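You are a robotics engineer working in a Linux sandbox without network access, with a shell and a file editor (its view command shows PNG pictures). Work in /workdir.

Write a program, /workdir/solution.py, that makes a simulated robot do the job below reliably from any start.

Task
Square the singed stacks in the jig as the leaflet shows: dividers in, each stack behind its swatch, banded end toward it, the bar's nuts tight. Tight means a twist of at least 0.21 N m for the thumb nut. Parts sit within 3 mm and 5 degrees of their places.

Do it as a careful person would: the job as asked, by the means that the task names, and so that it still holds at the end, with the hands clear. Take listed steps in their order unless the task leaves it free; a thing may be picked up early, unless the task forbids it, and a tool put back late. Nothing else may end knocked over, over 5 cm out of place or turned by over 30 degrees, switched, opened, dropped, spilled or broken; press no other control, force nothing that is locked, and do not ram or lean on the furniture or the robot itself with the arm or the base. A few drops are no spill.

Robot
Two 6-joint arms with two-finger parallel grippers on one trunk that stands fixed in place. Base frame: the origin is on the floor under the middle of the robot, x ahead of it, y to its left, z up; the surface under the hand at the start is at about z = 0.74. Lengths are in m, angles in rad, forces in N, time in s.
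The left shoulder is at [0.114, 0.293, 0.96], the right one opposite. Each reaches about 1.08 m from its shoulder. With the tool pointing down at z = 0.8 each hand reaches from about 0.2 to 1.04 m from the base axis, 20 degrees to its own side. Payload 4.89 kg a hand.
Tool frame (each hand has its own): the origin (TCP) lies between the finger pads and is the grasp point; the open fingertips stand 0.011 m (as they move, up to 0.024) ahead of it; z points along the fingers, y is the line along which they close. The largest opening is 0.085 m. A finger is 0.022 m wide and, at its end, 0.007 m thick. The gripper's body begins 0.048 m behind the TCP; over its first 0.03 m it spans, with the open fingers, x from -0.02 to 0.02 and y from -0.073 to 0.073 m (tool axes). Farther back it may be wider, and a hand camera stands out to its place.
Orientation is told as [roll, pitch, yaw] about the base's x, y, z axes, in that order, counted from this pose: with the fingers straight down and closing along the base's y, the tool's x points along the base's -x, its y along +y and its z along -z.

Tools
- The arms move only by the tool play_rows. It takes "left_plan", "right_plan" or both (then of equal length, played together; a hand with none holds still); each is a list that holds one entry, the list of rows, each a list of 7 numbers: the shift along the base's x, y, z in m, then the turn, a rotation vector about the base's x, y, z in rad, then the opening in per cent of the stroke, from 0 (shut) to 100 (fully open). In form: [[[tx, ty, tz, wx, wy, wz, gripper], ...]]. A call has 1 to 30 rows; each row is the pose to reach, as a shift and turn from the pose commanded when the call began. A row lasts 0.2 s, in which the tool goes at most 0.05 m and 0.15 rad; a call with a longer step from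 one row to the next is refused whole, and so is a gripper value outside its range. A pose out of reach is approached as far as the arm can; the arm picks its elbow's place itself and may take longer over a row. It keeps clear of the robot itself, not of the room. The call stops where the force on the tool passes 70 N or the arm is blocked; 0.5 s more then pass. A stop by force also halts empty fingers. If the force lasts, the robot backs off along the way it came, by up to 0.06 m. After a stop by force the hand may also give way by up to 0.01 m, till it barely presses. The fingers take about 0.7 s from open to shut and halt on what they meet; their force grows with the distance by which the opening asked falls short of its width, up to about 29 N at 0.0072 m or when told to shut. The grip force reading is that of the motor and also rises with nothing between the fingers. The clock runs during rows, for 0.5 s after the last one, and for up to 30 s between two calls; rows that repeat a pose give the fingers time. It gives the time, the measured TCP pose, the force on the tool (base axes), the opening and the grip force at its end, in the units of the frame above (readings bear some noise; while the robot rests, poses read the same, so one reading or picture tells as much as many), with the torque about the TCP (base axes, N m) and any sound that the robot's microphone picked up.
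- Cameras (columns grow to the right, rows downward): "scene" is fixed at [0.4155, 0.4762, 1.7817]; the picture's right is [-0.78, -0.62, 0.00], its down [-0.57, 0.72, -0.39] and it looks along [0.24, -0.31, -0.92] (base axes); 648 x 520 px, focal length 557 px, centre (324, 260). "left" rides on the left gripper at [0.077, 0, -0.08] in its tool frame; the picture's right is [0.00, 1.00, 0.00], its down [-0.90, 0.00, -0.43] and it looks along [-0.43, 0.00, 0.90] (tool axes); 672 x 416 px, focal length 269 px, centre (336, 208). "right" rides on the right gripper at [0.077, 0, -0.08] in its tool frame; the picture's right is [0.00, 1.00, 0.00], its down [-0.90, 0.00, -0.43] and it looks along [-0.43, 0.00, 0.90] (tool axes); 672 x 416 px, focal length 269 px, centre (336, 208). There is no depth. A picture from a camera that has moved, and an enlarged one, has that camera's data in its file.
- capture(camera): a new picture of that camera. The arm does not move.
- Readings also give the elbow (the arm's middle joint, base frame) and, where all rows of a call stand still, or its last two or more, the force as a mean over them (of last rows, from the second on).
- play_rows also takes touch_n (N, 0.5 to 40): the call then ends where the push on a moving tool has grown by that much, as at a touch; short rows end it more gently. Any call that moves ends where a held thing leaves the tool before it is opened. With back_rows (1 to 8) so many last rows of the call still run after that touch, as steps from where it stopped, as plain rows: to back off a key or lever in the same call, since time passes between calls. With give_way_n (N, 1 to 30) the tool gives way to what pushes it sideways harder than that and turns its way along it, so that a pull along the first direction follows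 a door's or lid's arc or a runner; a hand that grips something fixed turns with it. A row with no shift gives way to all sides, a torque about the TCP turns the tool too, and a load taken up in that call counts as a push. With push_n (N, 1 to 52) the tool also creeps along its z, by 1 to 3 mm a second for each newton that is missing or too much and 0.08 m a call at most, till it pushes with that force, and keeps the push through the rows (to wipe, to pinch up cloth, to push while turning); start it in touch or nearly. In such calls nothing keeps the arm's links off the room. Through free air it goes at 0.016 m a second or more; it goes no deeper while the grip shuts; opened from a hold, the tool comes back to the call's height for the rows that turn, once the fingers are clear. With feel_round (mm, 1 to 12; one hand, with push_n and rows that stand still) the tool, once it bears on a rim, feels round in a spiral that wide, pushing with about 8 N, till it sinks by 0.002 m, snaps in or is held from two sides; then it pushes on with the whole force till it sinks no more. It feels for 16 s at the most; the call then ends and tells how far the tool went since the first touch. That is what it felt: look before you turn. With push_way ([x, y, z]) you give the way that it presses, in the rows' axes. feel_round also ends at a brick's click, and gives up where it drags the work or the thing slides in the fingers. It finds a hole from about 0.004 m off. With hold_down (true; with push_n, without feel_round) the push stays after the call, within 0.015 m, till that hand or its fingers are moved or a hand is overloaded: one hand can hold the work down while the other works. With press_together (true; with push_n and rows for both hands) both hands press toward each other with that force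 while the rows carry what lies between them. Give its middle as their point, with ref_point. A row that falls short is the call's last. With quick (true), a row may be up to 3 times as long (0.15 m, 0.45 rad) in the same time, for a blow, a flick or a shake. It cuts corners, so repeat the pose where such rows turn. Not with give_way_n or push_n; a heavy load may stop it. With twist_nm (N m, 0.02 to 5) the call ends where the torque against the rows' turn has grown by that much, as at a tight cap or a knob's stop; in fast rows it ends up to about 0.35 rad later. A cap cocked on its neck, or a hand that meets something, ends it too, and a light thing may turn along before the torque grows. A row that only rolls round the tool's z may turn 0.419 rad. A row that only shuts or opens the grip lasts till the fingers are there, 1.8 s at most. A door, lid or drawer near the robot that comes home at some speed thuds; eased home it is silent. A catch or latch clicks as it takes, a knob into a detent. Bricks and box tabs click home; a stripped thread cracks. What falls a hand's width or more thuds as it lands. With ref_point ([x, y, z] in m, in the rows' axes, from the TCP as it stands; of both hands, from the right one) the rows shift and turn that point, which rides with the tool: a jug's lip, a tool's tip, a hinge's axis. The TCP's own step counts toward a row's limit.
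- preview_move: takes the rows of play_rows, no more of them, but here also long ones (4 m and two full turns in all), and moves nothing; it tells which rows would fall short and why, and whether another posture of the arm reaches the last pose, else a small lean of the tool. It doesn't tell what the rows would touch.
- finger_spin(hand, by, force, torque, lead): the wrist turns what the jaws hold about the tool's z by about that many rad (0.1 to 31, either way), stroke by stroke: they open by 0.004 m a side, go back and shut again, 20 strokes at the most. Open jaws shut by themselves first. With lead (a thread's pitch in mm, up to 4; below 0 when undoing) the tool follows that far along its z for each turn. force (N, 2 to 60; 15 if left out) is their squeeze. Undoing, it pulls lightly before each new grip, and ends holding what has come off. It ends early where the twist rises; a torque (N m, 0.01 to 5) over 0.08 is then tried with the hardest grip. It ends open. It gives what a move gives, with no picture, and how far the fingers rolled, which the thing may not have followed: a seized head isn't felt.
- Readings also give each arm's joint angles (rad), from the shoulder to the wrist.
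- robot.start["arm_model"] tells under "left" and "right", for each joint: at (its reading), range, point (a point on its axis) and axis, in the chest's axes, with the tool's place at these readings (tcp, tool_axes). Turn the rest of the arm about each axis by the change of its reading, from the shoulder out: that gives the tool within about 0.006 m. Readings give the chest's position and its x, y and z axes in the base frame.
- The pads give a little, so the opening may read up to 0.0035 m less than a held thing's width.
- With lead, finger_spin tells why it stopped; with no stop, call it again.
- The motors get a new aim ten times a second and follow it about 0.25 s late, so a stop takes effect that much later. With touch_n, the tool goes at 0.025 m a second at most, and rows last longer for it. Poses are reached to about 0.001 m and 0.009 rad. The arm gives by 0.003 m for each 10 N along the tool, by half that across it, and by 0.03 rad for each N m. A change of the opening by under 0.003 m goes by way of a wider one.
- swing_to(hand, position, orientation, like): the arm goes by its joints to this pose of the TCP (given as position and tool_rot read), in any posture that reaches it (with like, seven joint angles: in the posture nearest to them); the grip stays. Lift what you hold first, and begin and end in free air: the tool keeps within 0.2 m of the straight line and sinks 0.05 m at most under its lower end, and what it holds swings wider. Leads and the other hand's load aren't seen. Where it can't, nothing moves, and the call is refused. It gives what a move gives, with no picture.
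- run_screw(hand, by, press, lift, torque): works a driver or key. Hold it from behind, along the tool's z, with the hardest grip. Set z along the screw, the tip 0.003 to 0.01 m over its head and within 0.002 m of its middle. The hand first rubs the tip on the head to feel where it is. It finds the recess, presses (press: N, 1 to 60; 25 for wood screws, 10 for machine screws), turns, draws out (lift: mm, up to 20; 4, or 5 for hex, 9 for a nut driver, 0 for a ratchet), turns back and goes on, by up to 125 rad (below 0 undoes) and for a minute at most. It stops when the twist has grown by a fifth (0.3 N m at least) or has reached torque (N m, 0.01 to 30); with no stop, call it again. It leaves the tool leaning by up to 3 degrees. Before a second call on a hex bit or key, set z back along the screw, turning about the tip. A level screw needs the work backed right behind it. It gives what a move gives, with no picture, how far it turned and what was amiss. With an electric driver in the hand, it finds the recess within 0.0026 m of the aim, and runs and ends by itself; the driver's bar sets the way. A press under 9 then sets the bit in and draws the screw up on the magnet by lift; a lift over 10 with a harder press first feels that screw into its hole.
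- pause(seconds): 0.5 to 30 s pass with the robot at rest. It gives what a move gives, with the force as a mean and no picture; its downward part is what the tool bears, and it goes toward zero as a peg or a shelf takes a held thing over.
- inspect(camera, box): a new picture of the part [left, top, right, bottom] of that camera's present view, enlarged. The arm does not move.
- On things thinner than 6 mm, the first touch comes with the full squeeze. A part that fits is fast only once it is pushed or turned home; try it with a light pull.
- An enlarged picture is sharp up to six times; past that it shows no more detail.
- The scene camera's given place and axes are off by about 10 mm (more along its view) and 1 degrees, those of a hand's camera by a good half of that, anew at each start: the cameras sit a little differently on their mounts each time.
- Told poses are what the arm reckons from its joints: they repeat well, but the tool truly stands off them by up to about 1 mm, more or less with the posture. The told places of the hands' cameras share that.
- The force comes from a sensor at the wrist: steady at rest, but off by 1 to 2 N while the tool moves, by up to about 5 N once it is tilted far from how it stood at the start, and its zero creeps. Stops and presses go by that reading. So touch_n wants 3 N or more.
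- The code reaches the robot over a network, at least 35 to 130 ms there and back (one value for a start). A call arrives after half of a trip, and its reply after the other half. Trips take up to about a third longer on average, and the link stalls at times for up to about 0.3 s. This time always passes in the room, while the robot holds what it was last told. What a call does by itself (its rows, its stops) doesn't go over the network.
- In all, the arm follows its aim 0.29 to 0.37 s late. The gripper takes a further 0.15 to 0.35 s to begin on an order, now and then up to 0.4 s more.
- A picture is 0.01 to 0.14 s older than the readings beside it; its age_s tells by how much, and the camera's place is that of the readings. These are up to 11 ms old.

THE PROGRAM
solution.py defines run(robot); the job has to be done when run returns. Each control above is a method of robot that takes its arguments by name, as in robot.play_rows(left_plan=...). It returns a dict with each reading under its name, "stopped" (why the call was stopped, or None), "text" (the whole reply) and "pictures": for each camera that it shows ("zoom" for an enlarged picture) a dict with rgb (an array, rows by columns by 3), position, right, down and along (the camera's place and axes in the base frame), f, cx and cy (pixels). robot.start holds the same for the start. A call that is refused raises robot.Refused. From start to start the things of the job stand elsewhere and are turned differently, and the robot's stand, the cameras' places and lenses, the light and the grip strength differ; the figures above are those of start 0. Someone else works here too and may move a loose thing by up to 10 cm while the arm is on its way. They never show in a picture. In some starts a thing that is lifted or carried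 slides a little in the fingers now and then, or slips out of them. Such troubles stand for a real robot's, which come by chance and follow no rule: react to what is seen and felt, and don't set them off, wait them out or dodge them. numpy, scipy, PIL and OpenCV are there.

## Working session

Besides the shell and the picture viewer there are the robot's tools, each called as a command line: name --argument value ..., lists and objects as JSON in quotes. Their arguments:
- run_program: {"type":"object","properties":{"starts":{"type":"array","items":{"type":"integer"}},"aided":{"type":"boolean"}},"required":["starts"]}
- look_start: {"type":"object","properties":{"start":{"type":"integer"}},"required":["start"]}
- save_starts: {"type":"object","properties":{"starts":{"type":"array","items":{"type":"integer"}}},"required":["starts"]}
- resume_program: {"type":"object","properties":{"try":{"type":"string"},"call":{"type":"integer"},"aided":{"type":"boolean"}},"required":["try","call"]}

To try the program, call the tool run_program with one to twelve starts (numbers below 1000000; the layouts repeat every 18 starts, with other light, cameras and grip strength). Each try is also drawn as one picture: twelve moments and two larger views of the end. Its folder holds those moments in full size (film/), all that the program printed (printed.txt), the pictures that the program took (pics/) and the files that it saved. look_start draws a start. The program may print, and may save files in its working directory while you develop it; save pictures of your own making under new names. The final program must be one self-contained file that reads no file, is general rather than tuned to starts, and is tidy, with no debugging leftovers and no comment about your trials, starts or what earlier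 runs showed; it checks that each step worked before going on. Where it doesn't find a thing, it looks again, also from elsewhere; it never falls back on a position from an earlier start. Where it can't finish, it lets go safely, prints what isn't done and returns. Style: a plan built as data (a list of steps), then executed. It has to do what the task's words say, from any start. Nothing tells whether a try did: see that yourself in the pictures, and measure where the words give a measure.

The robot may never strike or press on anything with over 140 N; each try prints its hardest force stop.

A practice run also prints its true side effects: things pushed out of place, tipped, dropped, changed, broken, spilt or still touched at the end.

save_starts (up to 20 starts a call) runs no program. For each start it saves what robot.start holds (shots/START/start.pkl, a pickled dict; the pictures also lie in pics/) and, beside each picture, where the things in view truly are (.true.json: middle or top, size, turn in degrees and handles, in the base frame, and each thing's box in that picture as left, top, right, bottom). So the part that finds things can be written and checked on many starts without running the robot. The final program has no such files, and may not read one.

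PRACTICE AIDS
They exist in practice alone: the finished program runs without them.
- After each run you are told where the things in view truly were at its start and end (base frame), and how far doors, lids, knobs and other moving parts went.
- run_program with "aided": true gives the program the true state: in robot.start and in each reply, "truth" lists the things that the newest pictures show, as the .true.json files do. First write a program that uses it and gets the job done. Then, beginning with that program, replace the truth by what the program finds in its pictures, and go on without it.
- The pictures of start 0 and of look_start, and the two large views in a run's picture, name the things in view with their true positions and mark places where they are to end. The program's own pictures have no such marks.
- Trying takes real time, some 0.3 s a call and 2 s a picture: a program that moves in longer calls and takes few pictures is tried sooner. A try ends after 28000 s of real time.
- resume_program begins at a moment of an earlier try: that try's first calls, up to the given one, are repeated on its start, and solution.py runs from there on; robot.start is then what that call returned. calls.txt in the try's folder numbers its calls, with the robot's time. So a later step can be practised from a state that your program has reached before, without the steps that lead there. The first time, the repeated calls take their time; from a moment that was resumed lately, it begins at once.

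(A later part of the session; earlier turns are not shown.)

run_program --starts '[3]'

```text
start 3: the program ran to its end; ended at 421 s after 173 calls; force stops 0; side effects: sq bar is still touched; picture: runs/012_start3/film.png
truly, at the start (base frame, m): squaring jig middle [0.761, 0.156, 0.815], turned -135.0 degrees; black lining stack middle [0.477, -0.053, 0.802], turned -133.0 degrees; blue lining stack middle [0.878, 0.384, 0.802], turned -133.0 degrees; grey lining stack middle [0.576, 0.052, 0.802], turned 47.0 degrees; brown lining stack middle [0.976, 0.49, 0.802], turned -133.0 degrees; divider middle [1.025, 0.542, 0.784], turned -133.0 degrees; divider middle [0.924, 0.434, 0.784], turned -133.0 degrees; divider middle [0.529, 0.003, 0.784], turned -133.0 degrees; clamp bar middle [0.403, -0.087, 0.756], turned -43.0 degrees; thumb nut middle [0.872, 0.586, 0.757], turned 137.0 degrees; thumb nut middle [0.774, 0.456, 0.757], turned 67.0 degrees; divider board middle [0.48, -0.006, 0.75], turned -133.0 degrees; squaring leaflet middle [0.92, -0.069, 0.873], turned -127.0 degrees
truly, at the end (base frame, m): squaring jig middle [0.761, 0.156, 0.815], turned -135.0 degrees; black lining stack middle [0.817, 0.211, 0.807], turned -135.0 degrees; blue lining stack middle [0.78, 0.174, 0.807], turned -135.0 degrees; grey lining stack middle [0.743, 0.137, 0.807], turned -135.0 degrees; brown lining stack middle [0.706, 0.101, 0.807], turned -135.0 degrees; divider middle [0.798, 0.193, 0.789], turned -135.0 degrees; divider middle [0.761, 0.155, 0.789], turned -135.0 degrees; divider middle [0.724, 0.118, 0.789], turned -135.0 degrees; clamp bar middle [0.755, 0.157, 0.898], turned 45.0 degrees; thumb nut middle [0.872, 0.586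, 0.757], turned 137.0 degrees; thumb nut middle [0.774, 0.456, 0.757], turned 67.0 degrees; squaring leaflet middle [0.92, -0.069, 0.873], turned -127.0 degrees; divider board middle [0.48, -0.006, 0.75], turned -133.0 degrees; sandal leaflet middle [0.471, -0.698, 0.983], turned -135.0 degrees; stack board middle [0.929, 0.484, 0.75], turned -133.0 degrees
clamp bar the steel bar does not go in
```

```bash
cd /workdir && grep -E "misfit|best_fit|load in|== step" runs/012_start3/log.txt | cut -c1-130 | head -42; sed -n '/== step 8/,$p' runs/012_start3/log.txt | cut -c1-170
```

```text
== step 0 at call 0
== step 1 at call 24
  load in tool [-15.1  -0.5  75.4] in jig [-51.9   0.5  98.6] tilt 0.3
  best_fit 0.5s red divider v[13, 14] sup=0.90 crisp=0.87
  misfit red divider [-0.3 -0.3  0.5 -0.2 -0.  -0.1]
== step 2 at call 42
  load in tool [-20.   -0.5  76.5] in jig [ 1.  -3.1 97.8] tilt 1.4
  load in tool [-20.2  -0.6  76.4] in jig [ 0.1 -0.1 98.4] tilt -0.0
  best_fit 0.4s red divider v[18, 19] sup=0.90 crisp=0.87
  misfit red divider [-0.2  1.7 -1.8  1.1 -0.1 -0. ]
== step 3 at call 62
  load in tool [ 2.3 -0.4 69.2] in jig [52.8 -0.4 98.8] tilt 0.1
  best_fit 0.5s red divider v[22, 23] sup=0.90 crisp=0.92
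  misfit red divider [-0.1 -0.7  0.3 -0.2  0.2  0. ]
== step 4 at call 80
  load in tool [ -5.8  -0.4 100.6] in jig [-25.7  -0.4 144.5] tilt 0.4
  load in tool [ -5.5  -0.2 100.5] in jig [-26.5  -0.4 142.5] tilt -0.2
  best_fit 0.4s blue stack v[27, 28] sup=0.80 crisp=0.93
  misfit blue stack [-0.4  0.8  0.6  0.1  0.2  0.1]
== step 5 at call 99
  load in tool [ 13.9  -0.3 102. ] in jig [-78.    0.1 143.3] tilt -0.3
  best_fit 0.4s black stack v[31, 32] sup=0.78 crisp=0.89
  misfit black stack [ 0.  -0.1  1.1 -0.1 -0.1 -0.2]
== step 6 at call 116
  load in tool [ -8.3  -0.3 102.7] in jig [ 80.4   0.8 143.5] tilt 0.4
  best_fit 0.5s brown stack v[35, 36] sup=0.67 crisp=0.79
  misfit brown stack [-1.  -0.3  0.9 -0.1  0.1  0.1]
== step 7 at call 133
  load in tool [-6.5 -0.4 95.8] in jig [ 26.9  -0.1 143.8] tilt 0.3
  best_fit 0.4s grey stack v[39, 40] sup=0.88 crisp=0.95
  misfit grey stack [-0.3  0.3  0.5  0.1 -0.  -0.1]
== step 8 at call 152
  load in tool [ 0.  -0.5 26.3] in jig [ -2.   -3.9 164.7] tilt -0.0
  load in tool [ 0.  -0.5 26.2] in jig [ -0.4  -4.4 164.8] tilt -0.1
  load in tool [ 0.  -0.5 26.2] in jig [ -0.6  -4.1 164.9] tilt -0.0
  load in tool [ 0.  -0.5 26.3] in jig [ -0.6  -4.7 164.7] tilt 0.0
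== step 8 at call 152
  best_grasp 0.3s steel bar cost=3.3 tip y=0 z=3 lean=0 cam=1.0
   [152] t=388 play l [19]  p=[402.1 -87.1 823. ] w=85.2 F=[ 0.7  0.2 -0.6] T=[-2. 11.  1.]  
   [153] pic 41
  fit steel bar v[41] sup=1.00 tint=1.00 d=[-0.  -1.4 -1.6 -0.1  0.   0. ]
   [154] t=389 play l [3]  p=[403.2 -87.1 823.3] w=37.2 F=[ 0.3  0.1 -1. ] T=[-1.  4.  0.]  
   [155] t=391 play l [4]  p=[403.2 -87.1 823.3] w=37.2 F=[ 0.1  0.  -0.8] T=[1. 0. 0.]  
   [156] t=394 play l [10] {'touch_n': 6} p=[403.  -87.2 773.6] w=37.2 F=[ 0.3 -0.1 -0.4] T=[1. 5. 1.]  
   [157] t=396 play l [4]  p=[403.  -87.1 773.6] w=28.0 F=[ 0.3  0.2 -0.4] T=[11. 16. -7.]  
   [158] t=398 play l [5]  p=[402.5 -87.2 793.7] w=28.0 F=[ 0.1 -0.1 -3.8] T=[ 2.  0. -1.]  
   [159] t=403 play l [20]  p=[757.2 158.2 924.3] w=28.0 F=[-0.1  0.  -3.2] T=[ 1. -1.  0.]  
   [160] pic 42
  fit steel bar v[42] sup=1.00 tint=1.00 d=[-0.5  0.  -0.1  0.  -0.  -0.2]
  fit wooden jig v[42] sup=0.85 tint=1.00 d=[1.6 0.5 0.1 0.  0.  0. ]
  load in tool [ 0.  -0.5 26.3] in jig [ -2.   -3.9 164.7] tilt -0.0
   [161] t=404 play l [3]  p=[755.5 157.4 924.5] w=28.0 F=[ 0.   0.4 -3.3] T=[-6.  1.  1.]  
   [162] pic 43
  fit steel bar v[43] sup=1.00 tint=1.00 d=[-0.  -0.   0.1 -0.  -0.  -0. ]
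  fit wooden jig v[43] sup=0.89 tint=1.00 d=[0.2 0.1 0.1 0.  0.  0. ]
  load in tool [ 0.  -0.5 26.2] in jig [ -0.4  -4.4 164.8] tilt -0.1
   [163] t=406 play l [3]  p=[755.6 156.4 924.5] w=28.0 F=[ 0.1  0.1 -3.8] T=[-2.  3. -1.]  
   [164] t=408 play l [18] {'touch_n': 7} p=[755.4 156.4 915.3] w=28.0 F=[ 0.3  0.3 -2.6] T=[ 3. -3. -3.] stopped in row 8 (left hand): the force on the tool changed by a
   [165] t=410 play l [7]  p=[755.8 157.5 924.7] w=28.0 F=[ 0.3  0.2 -3. ] T=[-2.  4.  0.]  
   [166] pic 44
  fit steel bar v[44] sup=0.99 tint=1.00 d=[ 0.   0.  -0.   0.1  0.   0. ]
  fit wooden jig v[44] sup=0.90 tint=1.00 d=[ 0.1 -0.3  0.1  0.   0.   0. ]
  load in tool [ 0.  -0.5 26.2] in jig [ -0.6  -4.1 164.9] tilt -0.0
   [167] t=412 play l [3]  p=[754.7 156.5 924.8] w=28.0 F=[ 0.2  0.3 -3. ] T=[-3.  3.  0.]  
   [168] t=414 play l [18] {'touch_n': 7} p=[755.  156.4 915.1] w=28.0 F=[ 0.2  0.  -1.8] T=[-4.  9. -2.] stopped in row 8 (left hand): the force on the tool changed by a
   [169] t=417 play l [7]  p=[755.3 157.7 924.5] w=28.0 F=[ 0.   0.2 -2.7] T=[-2.  0.  1.]  
   [170] pic 45
  fit steel bar v[45] sup=0.99 tint=1.00 d=[ 0.  -0.  -0.   0.1  0.   0. ]
  fit wooden jig v[45] sup=0.88 tint=1.00 d=[ 0.   0.   0.1  0.   0.  -0. ]
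  load in tool [ 0.  -0.5 26.3] in jig [ -0.6  -4.7 164.7] tilt 0.0
   [171] t=418 play l [3]  p=[755.4 157.1 924.7] w=28.0 F=[ 0.3  0.  -3.1] T=[1. 6. 0.]  
   [172] t=421 play l [18] {'touch_n': 7} p=[755.4 157.2 915.4] w=28.0 F=[ 0.2  0.3 -2.2] T=[-11.  11.   0.] stopped in row 9 (left hand): the force on the tool changed b
** clamp bar the steel bar does not go in
```

```bash
cd /workdir && ls && wc -l src/*.py && cat build.sh && cat src/00_head.py src/10_shapes.py
```

```text
build.sh
dev
pics
runs
shots
solution.py
src
start0
tmp
   95 src/00_head.py
  240 src/10_shapes.py
  404 src/20_vision.py
  114 src/30_arm.py
  116 src/40_plan.py
  345 src/50_job.py
 1314 total
#!/bin/sh
cd /workdir
if [ "$1" = final ]; then cat src/[0-9]*.py > solution.py; else cat src/[0-9]*.py dev/debug.py $1 > solution.py; fi
python3 -c "import ast;ast.parse(open('solution.py').read())" && wc -l solution.py
"""Squares the singed stacks in the jig: dividers, stacks, clamp bar, thumb nuts.

The left arm does the work. Things are found by matching their shapes to the
edges and colours in its camera's pictures. Poses are 4 x 4 matrices in the
base frame; lengths are in m and angles in rad unless a name says otherwise.
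"""
import functools
import itertools
from dataclasses import dataclass, field

import cv2
import numpy as np
from scipy.ndimage import maximum_filter1d
from scipy.spatial import ConvexHull
from scipy.spatial.transform import Rotation

MM = 0.001
DEG = np.pi / 180
TABLE_Z = 0.74
BOARD = 8.5 * MM
UP = np.array([0.0, 0.0, 1.0])


class Setback(Exception):
    """An attempt went wrong in a way that a fresh look and a new attempt may mend."""


class GiveUp(Exception):
    """The job cannot be carried on."""


# ---------------------------------------------------------------- geometry

def pose(position=(0, 0, 0), rotation=None):
    matrix = np.eye(4)
    matrix[:3, 3] = position
    if rotation is not None:
        matrix[:3, :3] = rotation
    return matrix


def shift(x=0.0, y=0.0, z=0.0):
    return pose((x, y, z))


def turn(x=0.0, y=0.0, z=0.0):
    return pose(rotation=Rotation.from_rotvec([x, y, z]).as_matrix())


def inverse(matrix):
    return pose(-matrix[:3, 3] @ matrix[:3, :3], matrix[:3, :3].T)


def raised(matrix, height):
    """The same pose at this height, unless it is higher already."""
    return shift(z=max(height - matrix[2, 3], 0)) @ matrix


def carry(matrix, points):
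    return np.asarray(points) @ matrix[:3, :3].T + matrix[:3, 3]


def rotvec(matrix):
    return Rotation.from_matrix(matrix[:3, :3]).as_rotvec()


def twist(vector):
    """The pose given by a shift (first three numbers) and a rotation vector."""
    return shift(*vector[:3]) @ turn(*vector[3:])


def untwist(matrix):
    return np.r_[matrix[:3, 3], rotvec(matrix)]


def heading(matrix):
    return np.arctan2(matrix[1, 0], matrix[0, 0])


def unit(vectors):
    return vectors / np.maximum(np.linalg.norm(vectors, axis=-1, keepdims=True), 1e-12)


def wrap(angle):
    return (angle + np.pi) % (2 * np.pi) - np.pi


def span(half, step):
    count = int(round(half / step))
    return np.arange(-count, count + 1) * step


POINTING_DOWN = pose(rotation=np.diag([-1.0, 1.0, -1.0]))


# ------------------------------------------------- shapes (drawn up in mm)

def block(*ranges):
    return np.array(list(itertools.product(*ranges)), float)


def ring(x, y, z, radius, sides=16):
    angles = np.arange(sides) * 2 * np.pi / sides
    radius = radius / np.cos(np.pi / sides) ** 0.67
    return np.c_[x + radius * np.cos(angles), y + radius * np.sin(angles), np.full(sides, z)]


def post(x, y, zs, radius):
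    return np.vstack([ring(x, y, z, radius, 8) for z in zs])


def chain(corners):
    return list(zip(corners[:-1], corners[1:]))


def loop(corners):
    return chain([*corners, corners[0]])


def frame(xs, ys, z):
    return loop([(xs[0], ys[0], z), (xs[1], ys[0], z), (xs[1], ys[1], z), (xs[0], ys[1], z)])


def uprights(xs, ys, zs):
    return [((x, y, zs[0]), (x, y, zs[1])) for x in xs for y in ys]


def along(segments, step):
    """Points spread along the segments, and the segments' directions there."""
    points, tangents = [], []
    for start, end in np.array(segments, float):
        count = max(1, int(np.linalg.norm(end - start) / step))
        points.append(start + np.outer((np.arange(count) + 0.5) / count, end - start))
        tangents.append(np.tile(unit(end - start), (count, 1)))
    return np.vstack(points) * MM, np.vstack(tangents)


def skin(clouds, step):
    """Points about a step apart on the hulls of the clouds."""
    points = []
    for cloud in clouds:
        for triangle in cloud[ConvexHull(cloud).simplices]:
            count = int(1.5 * np.linalg.norm(triangle - np.roll(triangle, 1, 0), axis=1).max() / step) + 1
            shares = np.indices((count + 1, count + 1)).reshape(2, -1).T / count
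            shares = shares[shares.sum(1) < 1.0001]
            points.append(np.c_[shares, 1 - shares.sum(1)] @ triangle)
    points = np.vstack(clouds + points)
    return points[np.unique(np.floor(points / step), axis=0, return_index=True)[1]] * MM


class Solids:
    """Convex pieces, for telling what they hide and how near a point comes to them."""

    def __init__(self, clouds):
        self.clouds, self.corners = [cloud * MM for cloud in clouds], np.vstack(clouds) * MM
        faces = [np.unique(ConvexHull(cloud * MM).equations.round(7), axis=0) for cloud in clouds]
        most = max(map(len, faces))
        self.planes = np.array([np.resize(face, (most, 4)) for face in faces], np.float32)

    def heights(self, points):
        points = np.asarray(points, np.float32)
        return np.tensordot(points, self.planes[..., :3], (-1, -1)) + self.planes[..., 3]

    def distance(self, points):
        return self.heights(points).max(-1).min(-1)

    def hide(self, points, eye, skin):
        """Which points the pieces, grown by skin, hide from the eye."""
        near, far = self.heights(points) - skin, self.heights(eye) - skin
        with np.errstate(all="ignore"):
            cut = near / (near - far)
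        enter = np.where((near > 0) & (far <= 0), cut, 0).max(-1)
        leave = np.where((near <= 0) & (far > 0), cut, 1).min(-1)
        return ((enter < leave) & ~((near > 0) & (far > 0)).any(-1)).any(-1)


class Shape:
    """Solid pieces, the edges that show from above, further edges, and coloured spots."""

    def __init__(self, name, clouds, top_edges, other_edges, spots, step, period=360):
        self.name, self.period = name, period
        self.solids, self.skin = Solids(clouds), skin(clouds, 3 * step)
        self.edges = along(top_edges + other_edges, step)
        self.outline = along(top_edges, 4 * step)
        self.spots = np.array(spots, float) * MM
        self.low, self.high = self.solids.corners.min(0), self.solids.corners.max(0)
        self.middle = (self.low + self.high) / 2
        lattice = block(*np.linspace(self.low, self.high, 9)[1:-1].T)
        self.core = np.vstack([lattice[self.solids.distance(lattice) < 0], self.spots - (0, 0, 3 * MM)])


PITCH, SLOT, FLOOR, WALL, SHOULDER, STUD_TIP = 52.45, 16.95, 12.4, 55.4, 120.0, 150.0
BAYS = [-1.5 * PITCH, -0.5 * PITCH, 0.5 * PITCH, 1.5 * PITCH]
SLOTS = [-PITCH, 0.0, PITCH]
STUDS = [(-123.0, -4.0), (123.0, -4.0)]


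def jig_shape():
    """x runs from stud to stud, the swatches are on the -y wall, z = 0 is the table."""
    base, brim = ((-136.8, 136.8), (-103, 103)), WALL - 2
    clouds = [block(*base, (0, FLOOR))]
    top = [edge for edge in frame(*base, FLOOR) if edge[0][0] == edge[1][0]]
    other = [edge for edge in frame(*base, FLOOR) if edge not in top]
    spots = [(x, y, FLOOR) for x in (-50, 0, 50) for y in (-40, 0, 40)]
    for side in (-1, 1):
        clouds.append(block((side * 96.4, side * 108.4), (-103, 103), (FLOOR, brim)))
        top += [((side * 96.4, -90, brim), (side * 96.4, 90, brim)),
                ((side * 106.4, -100, WALL), (side * 106.4, 100, WALL))]
        spots += [(side * 102, y, WALL) for y in (-80, -40, 40, 80)]
        for bay in BAYS:
            xs, ys = (bay - (PITCH - SLOT) / 2, bay + (PITCH - SLOT) / 2), (side * 91, side * 103)
            clouds.append(block(xs, ys, (FLOOR, brim)))
            other += uprights([x for x in xs if abs(x) < 90], ys, (FLOOR, brim))
            if side > 0:
                top += [edge for edge in frame(xs, ys, brim) if abs(edge[0][0] + edge[1][0]) < 180]
                spots.append((bay, 97, WALL))
    for bay in BAYS:
        top += frame((bay - 14.05, bay + 14.05), (-101, -93), WALL + 0.2)
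        other += loop([(bay + x, -103.8, z) for x, z in ((-14, 21.4), (14, 21.4), (14, 51.1), (-14, 51.1))])
    for x, y in STUDS:
        clouds += [post(x, y, (FLOOR, SHOULDER), 7.8), post(x, y, (SHOULDER, STUD_TIP - 1), 4)]
        top += loop(ring(x, y, SHOULDER, 8, 8))
        other += loop(ring(x, y, STUD_TIP, 3, 8))
    return Shape("jig", clouds, top, other, spots, 3)


def divider_shape():
    """x is the thickness, y the length, z = 0 the foot."""
    xs, ys = (-8, 8), (-103, 103)
    return Shape("divider", [block(xs, ys, (0, 69.8))], frame(xs, ys, 69.8),
                 frame(xs, ys, 0) + uprights(xs, ys, (0, 69.8)),
                 [(0, y, 69.8) for y in range(-96, 97, 16)], 2.5, 180)


STACK_SIDE = [(-83.2, 0), (-88.9, 83.8), (-60.5, 89.7), (-32.6, 103.5), (-2.9, 105.7), (55.9, 75.8), (87.9, 29.9),
              (88.9, 15.9), (61.1, 0), (30.7, 19.6), (2.0, 21.8), (-26.8, 18.8), (-55.2, 11.8)]


def stack_shape():
    """x is the thickness, y the length with the band toward -y, z = 0 the feet."""
    half = 16.05
    pieces = [(0, 1, 2, 12), (12, 2, 3, 11), (11, 3, 4, 10), (10, 4, 5, 9), (9, 5, 6, 7, 8)]
    clouds = [np.array([(x, *STACK_SIDE[i]) for x in (-half, half) for i in piece]) for piece in pieces]
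    top, other = [], []
    for x in (-half, half):
        corners = [(x, *corner) for corner in STACK_SIDE]
        top += chain(corners[1:7])
        other += chain(corners[6:] + corners[:2])
    across = [((-half, *corner), (half, *corner)) for corner in STACK_SIDE]
    spots = along(chain([(0, *corner) for corner in STACK_SIDE[3:7]]) + [((0, -85, 84), (0, -62, 89))], 10)[0]
    return Shape("stack", clouds, top + [across[1], across[6]], other + [across[i] for i in (0, 5, 7)],
                 spots / MM, 2.5)


def bar_shape():
    """x is the width, y the length, z = 0 the underside."""
    top = [((x, -131, 14), (x, 131, 14)) for x in (-13.95, 13.95)]
    top += [((-9, y, 14), (9, y, 14)) for y in (-136.85, 136.85)]
    top += loop(ring(0, -123, 14, 4.5, 8)) + loop(ring(0, 123, 14, 4.5, 8))
    return Shape("bar", [block((-14, 14), (-137, 137), (0, 14))], top, [],
                 [(0, y, 14) for y in range(-110, 111, 20)], 3, 180)


def nut_shape():
    return Shape("nut", [post(0, 0, (0, 16.5), 14.5)], loop(ring(0, 0, 16.5, 14, 24)) + loop(ring(0, 0, 16.5, 4.3, 10)),
                 [], ring(0, 0, 16.5, 9, 8), 3, 1)


def leaflet_shape():
    """A card that leans back from its foot at -y."""
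    def on_face(x, part):
        return x, -96.5 + 133.5 * part, 265 * part

    face = [on_face(-210, 0), on_face(210, 0), on_face(210, 1), on_face(-210, 1)]
    return Shape("leaflet", [np.array(face + [(-210, 96.5, 0), (210, 96.5, 0)])],
                 chain([on_face(-210, 0.6), *face[:2], on_face(210, 0.6)]),
                 chain([on_face(210, 0.6), *face[2:], on_face(-210, 0.6)]),
                 [on_face(x, part) for x in range(-200, 201, 50) for part in (0.02, 0.43)], 6)


JIG, DIVIDER, STACK, BAR, NUT = jig_shape(), divider_shape(), stack_shape(), bar_shape(), nut_shape()
LEAFLET = leaflet_shape()


def finger_reach(opening):
    """How far the fingertips stand ahead of the TCP at this opening."""
    return np.interp(opening, [0, 0.018, 0.035, 0.051, 0.07, 0.085], [24, 23.7, 22.8, 20.7, 16.2, 10.8]) * MM


def finger_pieces(opening):
    """Pads, finger backs, knuckles and links in the tool's frame, in mm."""
    inner, tip = opening / MM / 2, finger_reach(opening) / MM
    elbow = np.interp(opening, [0.018, 0.085], [-69, -89])
    clouds = []
    for side in (-1, 1):
        outlines = [(11, [(inner, tip), (inner + 8, tip), (inner, tip - 38), (inner + 8, tip - 38)]),
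                    (7.5, [(inner + 8, tip - 6), (inner + 14.5, tip - 6), (inner + 8, tip - 42), (inner + 14.5, tip - 42)]),
                    (14, [(inner + 2, tip - 38), (inner + 14.5, tip - 39), (inner + 31, tip - 45), (inner + 33, tip - 52),
                          (68, elbow), (62, elbow - 7), (20, -85), (inner + 1, tip - 48)])]
        clouds += [np.array([(x, side * y, z) for x in (-half, half) for y, z in outline]) for half, outline in outlines]
    return clouds


PALM = block((-19, 19), (-32, 32), (-85, -49))
HAND_BODY = skin([PALM, post(0, 0, (-85, -150), 39), post(0, 0, (-150, -220), 47),
                  block((30, 97), (-24, 24), (-120, -100)), block((60, 97), (-24, 24), (-120, -76)),
                  block((-58, -30), (-20, 20), (-123, -84))], 7)
JOINT_BALL = skin([np.vstack([ring(0, 0, -60 * np.sin(angle), 60 * np.cos(angle)) for angle in (0, 0.5, 1, 1.45)])], 20)


@functools.lru_cache
def hand_points(*openings_mm):
    """Points on the hand, in the tool's frame, with the fingers at each of these openings."""
    return np.vstack([skin(finger_pieces(opening * MM), 4) for opening in openings_mm] + [HAND_BODY])


@dataclass(eq=False)
class Thing:
    shape: Shape
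    colour: str
    pose: np.ndarray
    seat: np.ndarray = None

    def __str__(self):
        return f"{self.colour} {self.shape.name}"

    @property
    def middle(self):
        return carry(self.pose, self.shape.middle)

    @property
    def corners(self):
        return carry(self.pose, self.shape.solids.corners)
```

```bash
cd /workdir && cat src/20_vision.py
```

```text
# ------------------------------------------------------------------ vision

def camera_pose(picture):
    axes = np.array([picture["right"], picture["down"], picture["along"]]).T
    return pose(picture["position"], Rotation.from_matrix(axes).as_matrix())


@dataclass
class Camera:
    """The hand camera's told place on the tool, how far it truly is from there, and its idea of grey."""
    mount: np.ndarray
    error: np.ndarray = field(default_factory=pose)
    grey: np.ndarray = field(default_factory=lambda: np.full(3, 120.0))


class View:
    """One picture, with its edges sorted by direction."""

    DIRECTIONS = 12

    def __init__(self, picture, camera, opening):
        self.camera, self.told = camera, camera_pose(picture)
        self.focal, self.centre = picture["f"], np.array([picture["cx"], picture["cy"]]) - 0.5
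        self.rgb = np.asarray(picture["rgb"], np.float32)
        self.size = np.array(self.rgb.shape[1::-1])
        self.hand = Solids(finger_pieces(opening + 3 * MM) + [PALM])
        tones = np.log(self.rgb + 25)
        self.tones = cv2.GaussianBlur(tones, (0, 0), 0.7)
        self.gaps, self.grain = self.edge_gaps(cv2.GaussianBlur(tones, (0, 0), 1.0))
        self.cache = {}

    @classmethod
    def edge_gaps(cls, tones):
        """For each direction, every pixel's distance to the nearest edge that runs that way."""
        dx, dy = (cv2.Sobel(tones, cv2.CV_32F, *order) / 8 for order in ((1, 0), (0, 1)))
        channel = (dx ** 2 + dy ** 2).argmax(2)[..., None]
        dx, dy = (np.take_along_axis(slope, channel, 2)[..., 0] for slope in (dx, dy))
        grain = float(np.percentile(np.hypot(dx, dy), 30))
        level = max(0.012, 2.6 * grain) * 4000
        edges = cv2.Canny(np.int16(dx * 4000), np.int16(dy * 4000), level, 1.6 * level, L2gradient=True) > 0
        runs = np.arctan2(dx, -dy)
        gaps = [cv2.distanceTransform(np.uint8(~(edges & (np.cos(2 * (runs - way)) > np.cos(40 * DEG)))), cv2.DIST_L2, 3)
                for way in np.arange(cls.DIRECTIONS) * np.pi / cls.DIRECTIONS]
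        return np.minimum(gaps, 250).astype(np.float16), grain

    @property
    def pose(self):
        return self.told @ self.camera.error

    @property
    def eye(self):
        return self.pose[:3, 3]

    @property
    def tool(self):
        return self.told @ inverse(self.camera.mount)

    def pixels(self, seen):
        """Picture places of points given in the camera's frame."""
        return seen[..., :2] / np.maximum(seen[..., 2:], 0.005) * self.focal + self.centre

    def project(self, points):
        return self.pixels(carry(inverse(self.pose), points))

    def on_plane(self, pixels, height):
        rays = np.c_[(pixels - self.centre) / self.focal, np.ones(len(pixels))] @ self.pose[:3, :3].T
        return self.eye + rays * (height - self.eye[2]) / np.minimum(rays[:, 2:], -1e-3)

    def remembered(self, name, make):
        key = name, self.camera.error.tobytes(), self.camera.grey.tobytes()
        if key not in self.cache:
            self.cache[key] = make()
        return self.cache[key]

    def free_pixels(self):
        """The picture without its border and without the fingers."""
        free = np.zeros(self.rgb.shape[:2], np.uint8)
        free[4:-4, 4:-4] = 1
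        for cloud in self.hand.clouds:
            cv2.fillConvexPoly(free, cv2.convexHull(np.int32(self.project(carry(self.tool, cloud)))), 0)
        return free > 0

    def lookup(self, pixels):
        """Rows and columns for picture places, and whether the picture shows them."""
        columns, rows = np.moveaxis(np.clip(pixels + 0.5, 0, self.size - 1).astype(np.intp), -1, 0)
        return rows, columns, self.remembered("free", self.free_pixels)[rows, columns]

    def likeness(self, colour):
        return self.remembered(colour, lambda: likeness(cv2.blur(self.rgb, (3, 3)), self.camera.grey, colour))

    def edge_misses(self, seen, tangents):
        """How far edge points (camera frame) lie from like edges in the picture: in px, in m, and if shown."""
        rows, columns, shown = self.lookup(self.pixels(seen))
        runs = tangents[..., :2] * seen[..., 2:] - seen[..., :2] * tangents[..., 2:]
        way = np.rint(np.arctan2(runs[..., 1], runs[..., 0]) * self.DIRECTIONS / np.pi).astype(np.intp)
        gaps = self.gaps[way % self.DIRECTIONS, rows, columns].astype(np.float32)
        return gaps, gaps * seen[..., 2] / self.focal, shown

    def hidden(self, points, thing, others):
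        """Which of a thing's points (base frame) it hides itself or others hide."""
        hidden = np.zeros(len(points), bool)
        screens = [(thing.shape.solids, thing.pose, -0.5 * MM), (self.hand, self.tool, 1 * MM)]
        for solids, place, grown in screens + [(other.shape.solids, other.pose, 1 * MM) for other in others if other is not thing]:
            local = inverse(place)
            hidden[~hidden] = solids.hide(carry(local, points[~hidden]), carry(local, self.eye), grown)
        return hidden

    def visible_edges(self, thing, others):
        """The thing's edge points that nothing hides, and their directions, in its own frame."""
        points, tangents = thing.shape.edges
        pixels = self.project(carry(thing.pose, points))
        keep = np.flatnonzero(((pixels > 3) & (pixels < self.size - 4)).all(1))
        keep = keep[~self.hidden(carry(thing.pose, points[keep]), thing, others)]
        return points[keep], tangents[keep]

    def contrasts(self, place, points, tangents, steps):
        """For edge points: their pixels, their normals, and the picture's contrast at steps (px) along those."""
        pixels = self.project(carry(place, points))
        runs = unit(self.project(carry(place, points + 1e-4 * tangents)) - pixels)
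        normals = np.c_[-runs[:, 1], runs[:, 0]]
        grid = (pixels[:, None, None] + steps[:, None, None] * normals[:, None, None]
                + np.arange(-2, 3)[:, None] * runs[:, None, None]).reshape(len(points), -1, 2).astype(np.float32)
        profiles = cv2.remap(self.tones, grid[..., 0], grid[..., 1], cv2.INTER_CUBIC, borderMode=cv2.BORDER_REPLICATE)
        profiles = np.exp(profiles.reshape(len(points), len(steps), 5, 3).mean(2))
        return pixels, normals, np.linalg.norm((profiles[:, 2:] - profiles[:, :-2]) / profiles.mean(1, keepdims=True), axis=2)

    def match_edges(self, place, points, tangents, radius):
        """Finds the picture's edge within radius of each point: the points, their pixels, the normals there."""
        radii = np.clip(radius * self.focal / carry(inverse(self.pose) @ place, points)[:, 2], 1.5, 14)
        steps = span(np.ceil(radii.max()) + 1.5, 0.5)
        pixels, normals, slopes = self.contrasts(place, points, tangents, steps)
        before, peak, after = slopes[:, :-2], slopes[:, 1:-1], slopes[:, 2:]
        floor = max(0.014, 2 * self.grain)
        merit = ((peak >= before) & (peak > after) & (peak > floor)) * np.sqrt(np.minimum(peak, 0.2))
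        merit = merit * np.exp(-(steps[2:-2] / radii[:, None]) ** 2) * (np.abs(steps[2:-2]) <= radii[:, None])
        best = np.arange(len(points)), merit.argmax(1)
        offsets = steps[2:-2][best[1]] + 0.25 * (before - after)[best] / np.minimum((before - 2 * peak + after)[best], -1e-9)
        found = merit[best] > 0
        return points[found], (pixels + offsets[:, None] * normals)[found], normals[found]


def likeness(rgb, grey, colour):
    """How well pixels pass for a named colour, from 0 to 1, going by their tint against grey."""
    red, green, blue = np.moveaxis(np.log((rgb + 6) / (grey + 6)), -1, 0)
    features = red - green, green - blue, (red + green + blue) / 3
    outside = [np.maximum(low - value, value - high) / soft
               for value, (low, high), soft in zip(features, COLOURS[colour], (0.08, 0.08, 0.2))]
    return np.clip(1 - np.max(outside, 0), 0, 1).astype(np.float32)


# Ranges of log(red / green), log(green / blue) and log brightness.
COLOURS = {
    "red": ((0.55, 2.0), (-0.2, 0.4), (-2.0, 0.5)),
    "blue": ((-1.0, -0.15), (-1.3, -0.3), (-2.0, 0.5)),
    "brown": ((0.3, 0.6), (0.15, 0.6), (-1.8, -0.2)),
    "black": ((-0.15, 0.12), (-0.2, 0.12), (-3.0, -0.75)),
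    "grey": ((-0.08, 0.1), (-0.15, 0.08), (-0.5, 0.8)),
    "steel": ((-0.08, 0.1), (-0.15, 0.1), (-0.6, 1.2)),
    "brass": ((-0.05, 0.5), (0.55, 2.5), (-1.5, 1.2)),
    "wooden": ((0.15, 0.4), (0.22, 0.7), (-0.7, 0.7)),
    "green": ((-0.7, -0.15), (0.0, 0.4), (-1.0, 0.5)),
    "white": ((-0.05, 0.18), (-0.05, 0.25), (0.3, 1.5)),
}


def grey_of(views):
    """What grey looks like to a camera: the middle of the pixels with little tint."""
    pixels = np.concatenate([view.rgb[view.free_pixels()][::17] for view in views])
    tint = np.zeros(2)
    for limit in (0.3, 0.15, 0.08):
        tints = np.diff(np.log(pixels + 6), axis=1)
        plain = (np.abs(tints - tint).max(1) < limit) & (pixels.sum(1) > 100)
        tint = np.median(tints[plain], 0)
    return np.median(pixels[plain], 0)


def edge_rows(view, place, points, pixels, normals):
    """Misses in px, and how they change as the thing (own frame) or the camera (own frame) moves."""
    relative = inverse(view.pose) @ place
    seen = carry(relative, points)
    misses = ((pixels - view.pixels(seen)) * normals).sum(1)
    pull = np.c_[normals, -(normals * seen[:, :2]).sum(1) / seen[:, 2]] * view.focal / seen[:, 2:]
    own = pull @ relative[:3, :3]
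    return misses, np.c_[own, np.cross(points, own)], -np.c_[pull, np.cross(seen, pull)]


def solve(misses, slopes, scale, prior_misses, prior_slopes):
    """One robust least-squares step, held by a prior."""
    weights = EDGE_WEIGHT / (1 + (misses / scale) ** 2)
    return np.linalg.solve(slopes.T @ (slopes * weights[:, None]) + prior_slopes.T @ prior_slopes,
                           slopes.T @ (misses * weights) + prior_slopes.T @ prior_misses)


EDGE_WEIGHT = 0.5


def freedom(x, y, z, about_x, about_y, about_z):
    """How far a thing may be from where it is expected, in its own frame: mm, then degrees."""
    return np.array([x * MM, y * MM, z * MM, about_x * DEG, about_y * DEG, about_z * DEG])


STANDING = freedom(20, 20, 1.0, 0.3, 0.3, 10)
FREE = freedom(20, 20, 10, 6, 6, 10)


def fit(thing, views, others, leeway=STANDING, expected=None, radii=(3, 1.6, 0.9)):
    """Moves the thing's pose onto the edges in the views. Returns the share of its edges that they show."""
    expected = thing.pose if expected is None else expected
    for radius in radii:
        visible = [(view, *view.visible_edges(thing, others)) for view in views]
        visible = [entry for entry in visible if len(entry[1]) >= 6]
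        if not visible:
            return 0.0
        for _ in range(2):
            matches = [(view, view.match_edges(thing.pose, *edges, radius * MM)) for view, *edges in visible]
            for _ in range(3):
                misses, slopes, _ = map(np.concatenate, zip(*(edge_rows(view, thing.pose, *match) for view, match in matches)))
                step = solve(misses, slopes, 0.2 + 0.4 * radius, -untwist(inverse(expected) @ thing.pose) / leeway,
                             np.diag(1 / leeway))
                thing.pose = thing.pose @ twist(step)
    return support(thing, views, others)


def edge_weights(shape, points, tangents):
    """Weights by which the few points on a thing's ends count about as much as the many on its sides."""
    sides = (np.abs(tangents[:, 1]) > 0.5) & (np.abs(points[:, 1]) < 0.85 * shape.high[1])
    return np.where(sides, 1, np.clip(sides.sum() / max((~sides).sum(), 1), 1, 4)).astype(np.float32)


def support(thing, views, others):
    """The share of the thing's visible edges that the pictures show."""
    hits = total = 0
    for view in views:
        points, tangents = view.visible_edges(thing, others)
        relative = inverse(view.pose) @ thing.pose
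        in_pixels, in_metres, _ = view.edge_misses(carry(relative, points), tangents @ relative[:3, :3].T)
        weights = edge_weights(thing.shape, points, tangents)
        hits, total = hits + weights @ ((in_pixels < 1.2) | (in_metres < 0.7 * MM)), total + weights.sum()
    return float(hits / max(total, 15))


def crispness(thing, views, others):
    """How strong the pictures' contrast is right on the thing's visible edges, from 0 to 1."""
    strength = total = 0
    for view in views:
        points, tangents = view.visible_edges(thing, others)
        if len(points):
            slopes = view.contrasts(thing.pose, points, tangents, span(0.5, 0.5))[2][:, 0]
            weights = edge_weights(thing.shape, points, tangents)
            strength, total = strength + weights @ np.sqrt(np.minimum(slopes / 0.25, 1)), total + weights.sum()
    return float(strength / max(total, 15))


def best_fit(thing, views, others, starts, leeway):
    """Fits the thing from each of several starts and keeps the crispest result. Returns its support."""
    expected, results = thing.pose, []
    for start in [expected, *starts]:
        thing.pose = start
        share = fit(thing, views, others, leeway, expected, radii=(4, 2, 1, 0.6))
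        strayed = np.linalg.norm(thing.corners - carry(expected, thing.shape.solids.corners), axis=1).mean()
        results.append((crispness(thing, views, others) - 0.03 * min(strayed / (3 * MM), 1), share, thing.pose))
    _, share, thing.pose = max(results, key=lambda result: result[0])
    return share


def tint(thing, views, others):
    """How well the thing's visible spots have its colour, from 0 to 1."""
    spots, marks = carry(thing.pose, thing.shape.spots), []
    for view in views:
        rows, columns, shown = view.lookup(view.project(spots))
        shown &= ~view.hidden(spots, thing, others)
        marks.append(view.likeness(thing.colour)[rows[shown], columns[shown]])
    marks = np.concatenate(marks)
    return float(marks.sum() / max(len(marks), 1))


def rate(thing, places, view, edges, slack):
    """How well each of many poses of a thing agrees with a view's edges and colours, from 0 to 1."""
    points, tangents, spots = (np.float32(values) for values in (*edges, thing.shape.spots))
    relative = np.float32(inverse(view.pose) @ places)
    axes, origins = relative[:, :3, :3].transpose(0, 2, 1), relative[:, None, :3, 3]
    _, misses, shown = view.edge_misses(points @ axes + origins, tangents @ axes)
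    rows, columns, spotted = view.lookup(view.pixels(spots @ axes + origins))
    weights = edge_weights(thing.shape, points, tangents)
    on_edges = (np.clip(1 - misses / slack, 0, 1) * shown) @ weights / np.maximum(shown @ weights, 0.7 * weights.sum())
    in_colour = (view.likeness(thing.colour)[rows, columns] * spotted).sum(1) / np.maximum(spotted.sum(1), 1)
    return on_edges * (0.2 + 0.8 * in_colour)


def nudges(x=0, y=0, z=0, about_x=0, about_y=0, about_z=0):
    """All poses on a grid of shifts along and turns about the axes."""
    grid = block(*(np.atleast_1d(values) for values in (x, y, z, about_x, about_y, about_z)))
    places = np.tile(np.eye(4), (len(grid), 1, 1))
    places[:, :3, 3], places[:, :3, :3] = grid[:, :3], Rotation.from_rotvec(grid[:, 3:]).as_matrix()
    return places


def snap(thing, views, others, places, slack):
    """Gives the thing the one among nearby poses that its visible edges agree with best."""
    scores = np.zeros(len(places))
    for view in views:
        points, tangents = view.visible_edges(thing, others)
        stride = 1 + len(points) // 120
        if len(points) >= 6:
            scores += len(points) * rate(thing, places, view, (points[::stride], tangents[::stride]), slack)
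    if scores.any():
        thing.pose = places[scores.argmax()]


def level_tries(thing, step, count, heights=0):
    """Poses round a thing's own: shifted on the level, and turned by as much at its ends."""
    angle = 0 if thing.shape is NUT else span(count * step, step) / thing.shape.high[:2].max()
    tries = nudges(span(count * step, step), span(count * step, step), heights, about_z=angle)
    return shift(*thing.pose[:3, 3]) @ tries @ pose(rotation=thing.pose[:3, :3])


def search(shape, colour, views, cells, stances, count):
    """Rough poses of a shape over cells (x, y), in the given stances at any heading; the best come first."""
    def scores_of(tries, stride):
        edges = [values[::stride] for values in shape.outline]
        return np.sort([rate(Thing(shape, colour, None), tries, view, edges, 9 * MM) for view in views], 0)[-2:].mean(0)

    places = []
    for stance in stances:
        crown, votes = np.c_[cells, np.full(len(cells), carry(stance, shape.spots)[:, 2].mean())], []
        for view in views:
            rows, columns, shown = view.lookup(view.project(crown))
            votes.append(cv2.dilate(view.likeness(colour), np.ones((7, 7)))[rows, columns] * shown)
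        spots = np.tile(np.eye(4), (len(cells), 1, 1))
        spots[:, :2, 3] = cells
        spots = spots[np.sort(votes, 0)[-2:].min(0) > 0.5]
        for angle in np.arange(0, shape.period, 6) * DEG:
            tries = spots @ turn(z=angle) @ stance
            if len(tries) > 200:
                tries = tries[np.argsort(-scores_of(tries, len(shape.outline[0]) // 9))[:200]]
            places.append(tries)
    places, found = np.concatenate(places), []
    scores = scores_of(places, 1) if len(places) else np.zeros(1)
    while len(found) < count and scores.max() > 0.15:
        found.append(places[scores.argmax()])
        near = np.linalg.norm(places[:, :3, 3] - found[-1][:3, 3], axis=1) < 20 * MM
        aligned = (places[:, :3, :3] * found[-1][:3, :3]).sum((1, 2)) > 2.85
        scores[near & (aligned | (shape is NUT))] = 0
    return found


def overlaps(thing, others):
    core = carry(thing.pose, thing.shape.core)
    return any((other.shape.solids.distance(carry(inverse(other.pose), core)) < 0).mean() > 0.1
               for other in others if other is not thing)


def settle(thing, views, others, reach):
    """Fits a thing that lies within reach of where it is believed. Returns how certain it is there."""
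    stance = pose(rotation=thing.pose[:3, :3])
    snap(thing, views, others, level_tries(thing, reach / 3, 3), reach / 1.5)
    snap(thing, views, others, level_tries(thing, reach / 8, 2, span(4 * MM, 4 * MM)), 3 * MM)
    share = fit(thing, views, others, FREE)
    tilt = np.cross(thing.pose[:3, :3] @ stance[2, :3], UP)
    if np.linalg.norm(tilt) < 1.7 * DEG or thing.shape is NUT:
        thing.pose = shift(*thing.middle) @ turn(*tilt) @ shift(*-thing.middle) @ thing.pose
        share = fit(thing, views, others, STANDING, radii=(0.9,))
    return share * tint(thing, views, others)


def detect(shape, colour, views, cells, others, stances):
    """Things of this shape and colour as (certainty, thing), the likeliest first."""
    found = []
    for place in search(shape, colour, views, cells, stances, 8):
        for half_turn in range(1 + (shape.period == 360)):
            thing = Thing(shape, colour, shift(*place[:3, 3]) @ turn(z=half_turn * np.pi) @ pose(rotation=place[:3, :3]))
            if not overlaps(thing, others):
                found.append((settle(thing, views, others, 15 * MM), thing))
    return sorted(found, key=lambda entry: -entry[0])


def sight(thing, view, reach):
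    """A copy of the thing, put where it seems to be to a camera that may be off by reach, and its support."""
    copy, away = Thing(thing.shape, thing.colour, thing.pose), unit(thing.middle - view.eye)
    for step in (reach / 4, reach / 12):
        tries = level_tries(copy, step, 4)
        snap(copy, [view], [], np.concatenate([shift(*away * depth) @ tries for depth in span(4 * step, 2 * step)]),
             max(2 * step, 3 * MM))
    return copy, fit(copy, [view], [], freedom(20, 20, 20, 1.5, 1.5, 10))


def calibrate(jig, views):
    """Finds the camera's error from views of the jig from many sides. Returns each view's support."""
    camera = views[0].camera
    leeway = np.r_[freedom(50, 50, 5, 0.3, 0.3, 30), freedom(10, 10, 20, 1.5, 1.5, 1.5)]
    for reach in (25 * MM, 10 * MM, 5 * MM):
        sightings = [(view, *sight(jig, view, reach)) for view in views]
        matches = [(view, view.match_edges(copy.pose, *view.visible_edges(copy, []), 0.9 * MM))
                   for view, copy, share in sightings if share > 0.5]
        if len(matches) < 3:
            break
        level = shift(*jig.pose[:2, 3], TABLE_Z) @ turn(z=heading(jig.pose))
        for scale in (20, 8, 3, 1.5, 1, 1, 1):
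            rows = [edge_rows(view, jig.pose, *match) for view, match in matches]
            misses, of_jig, of_camera = map(np.concatenate, zip(*rows))
            step = solve(misses, np.c_[of_jig, of_camera], scale,
                         -np.r_[untwist(inverse(level) @ jig.pose), untwist(camera.error)] / leeway, np.diag(1 / leeway))
            jig.pose, camera.error = jig.pose @ twist(step[:6]), camera.error @ twist(step[6:])
    return np.array([support(jig, [view], []) for view in views])
```

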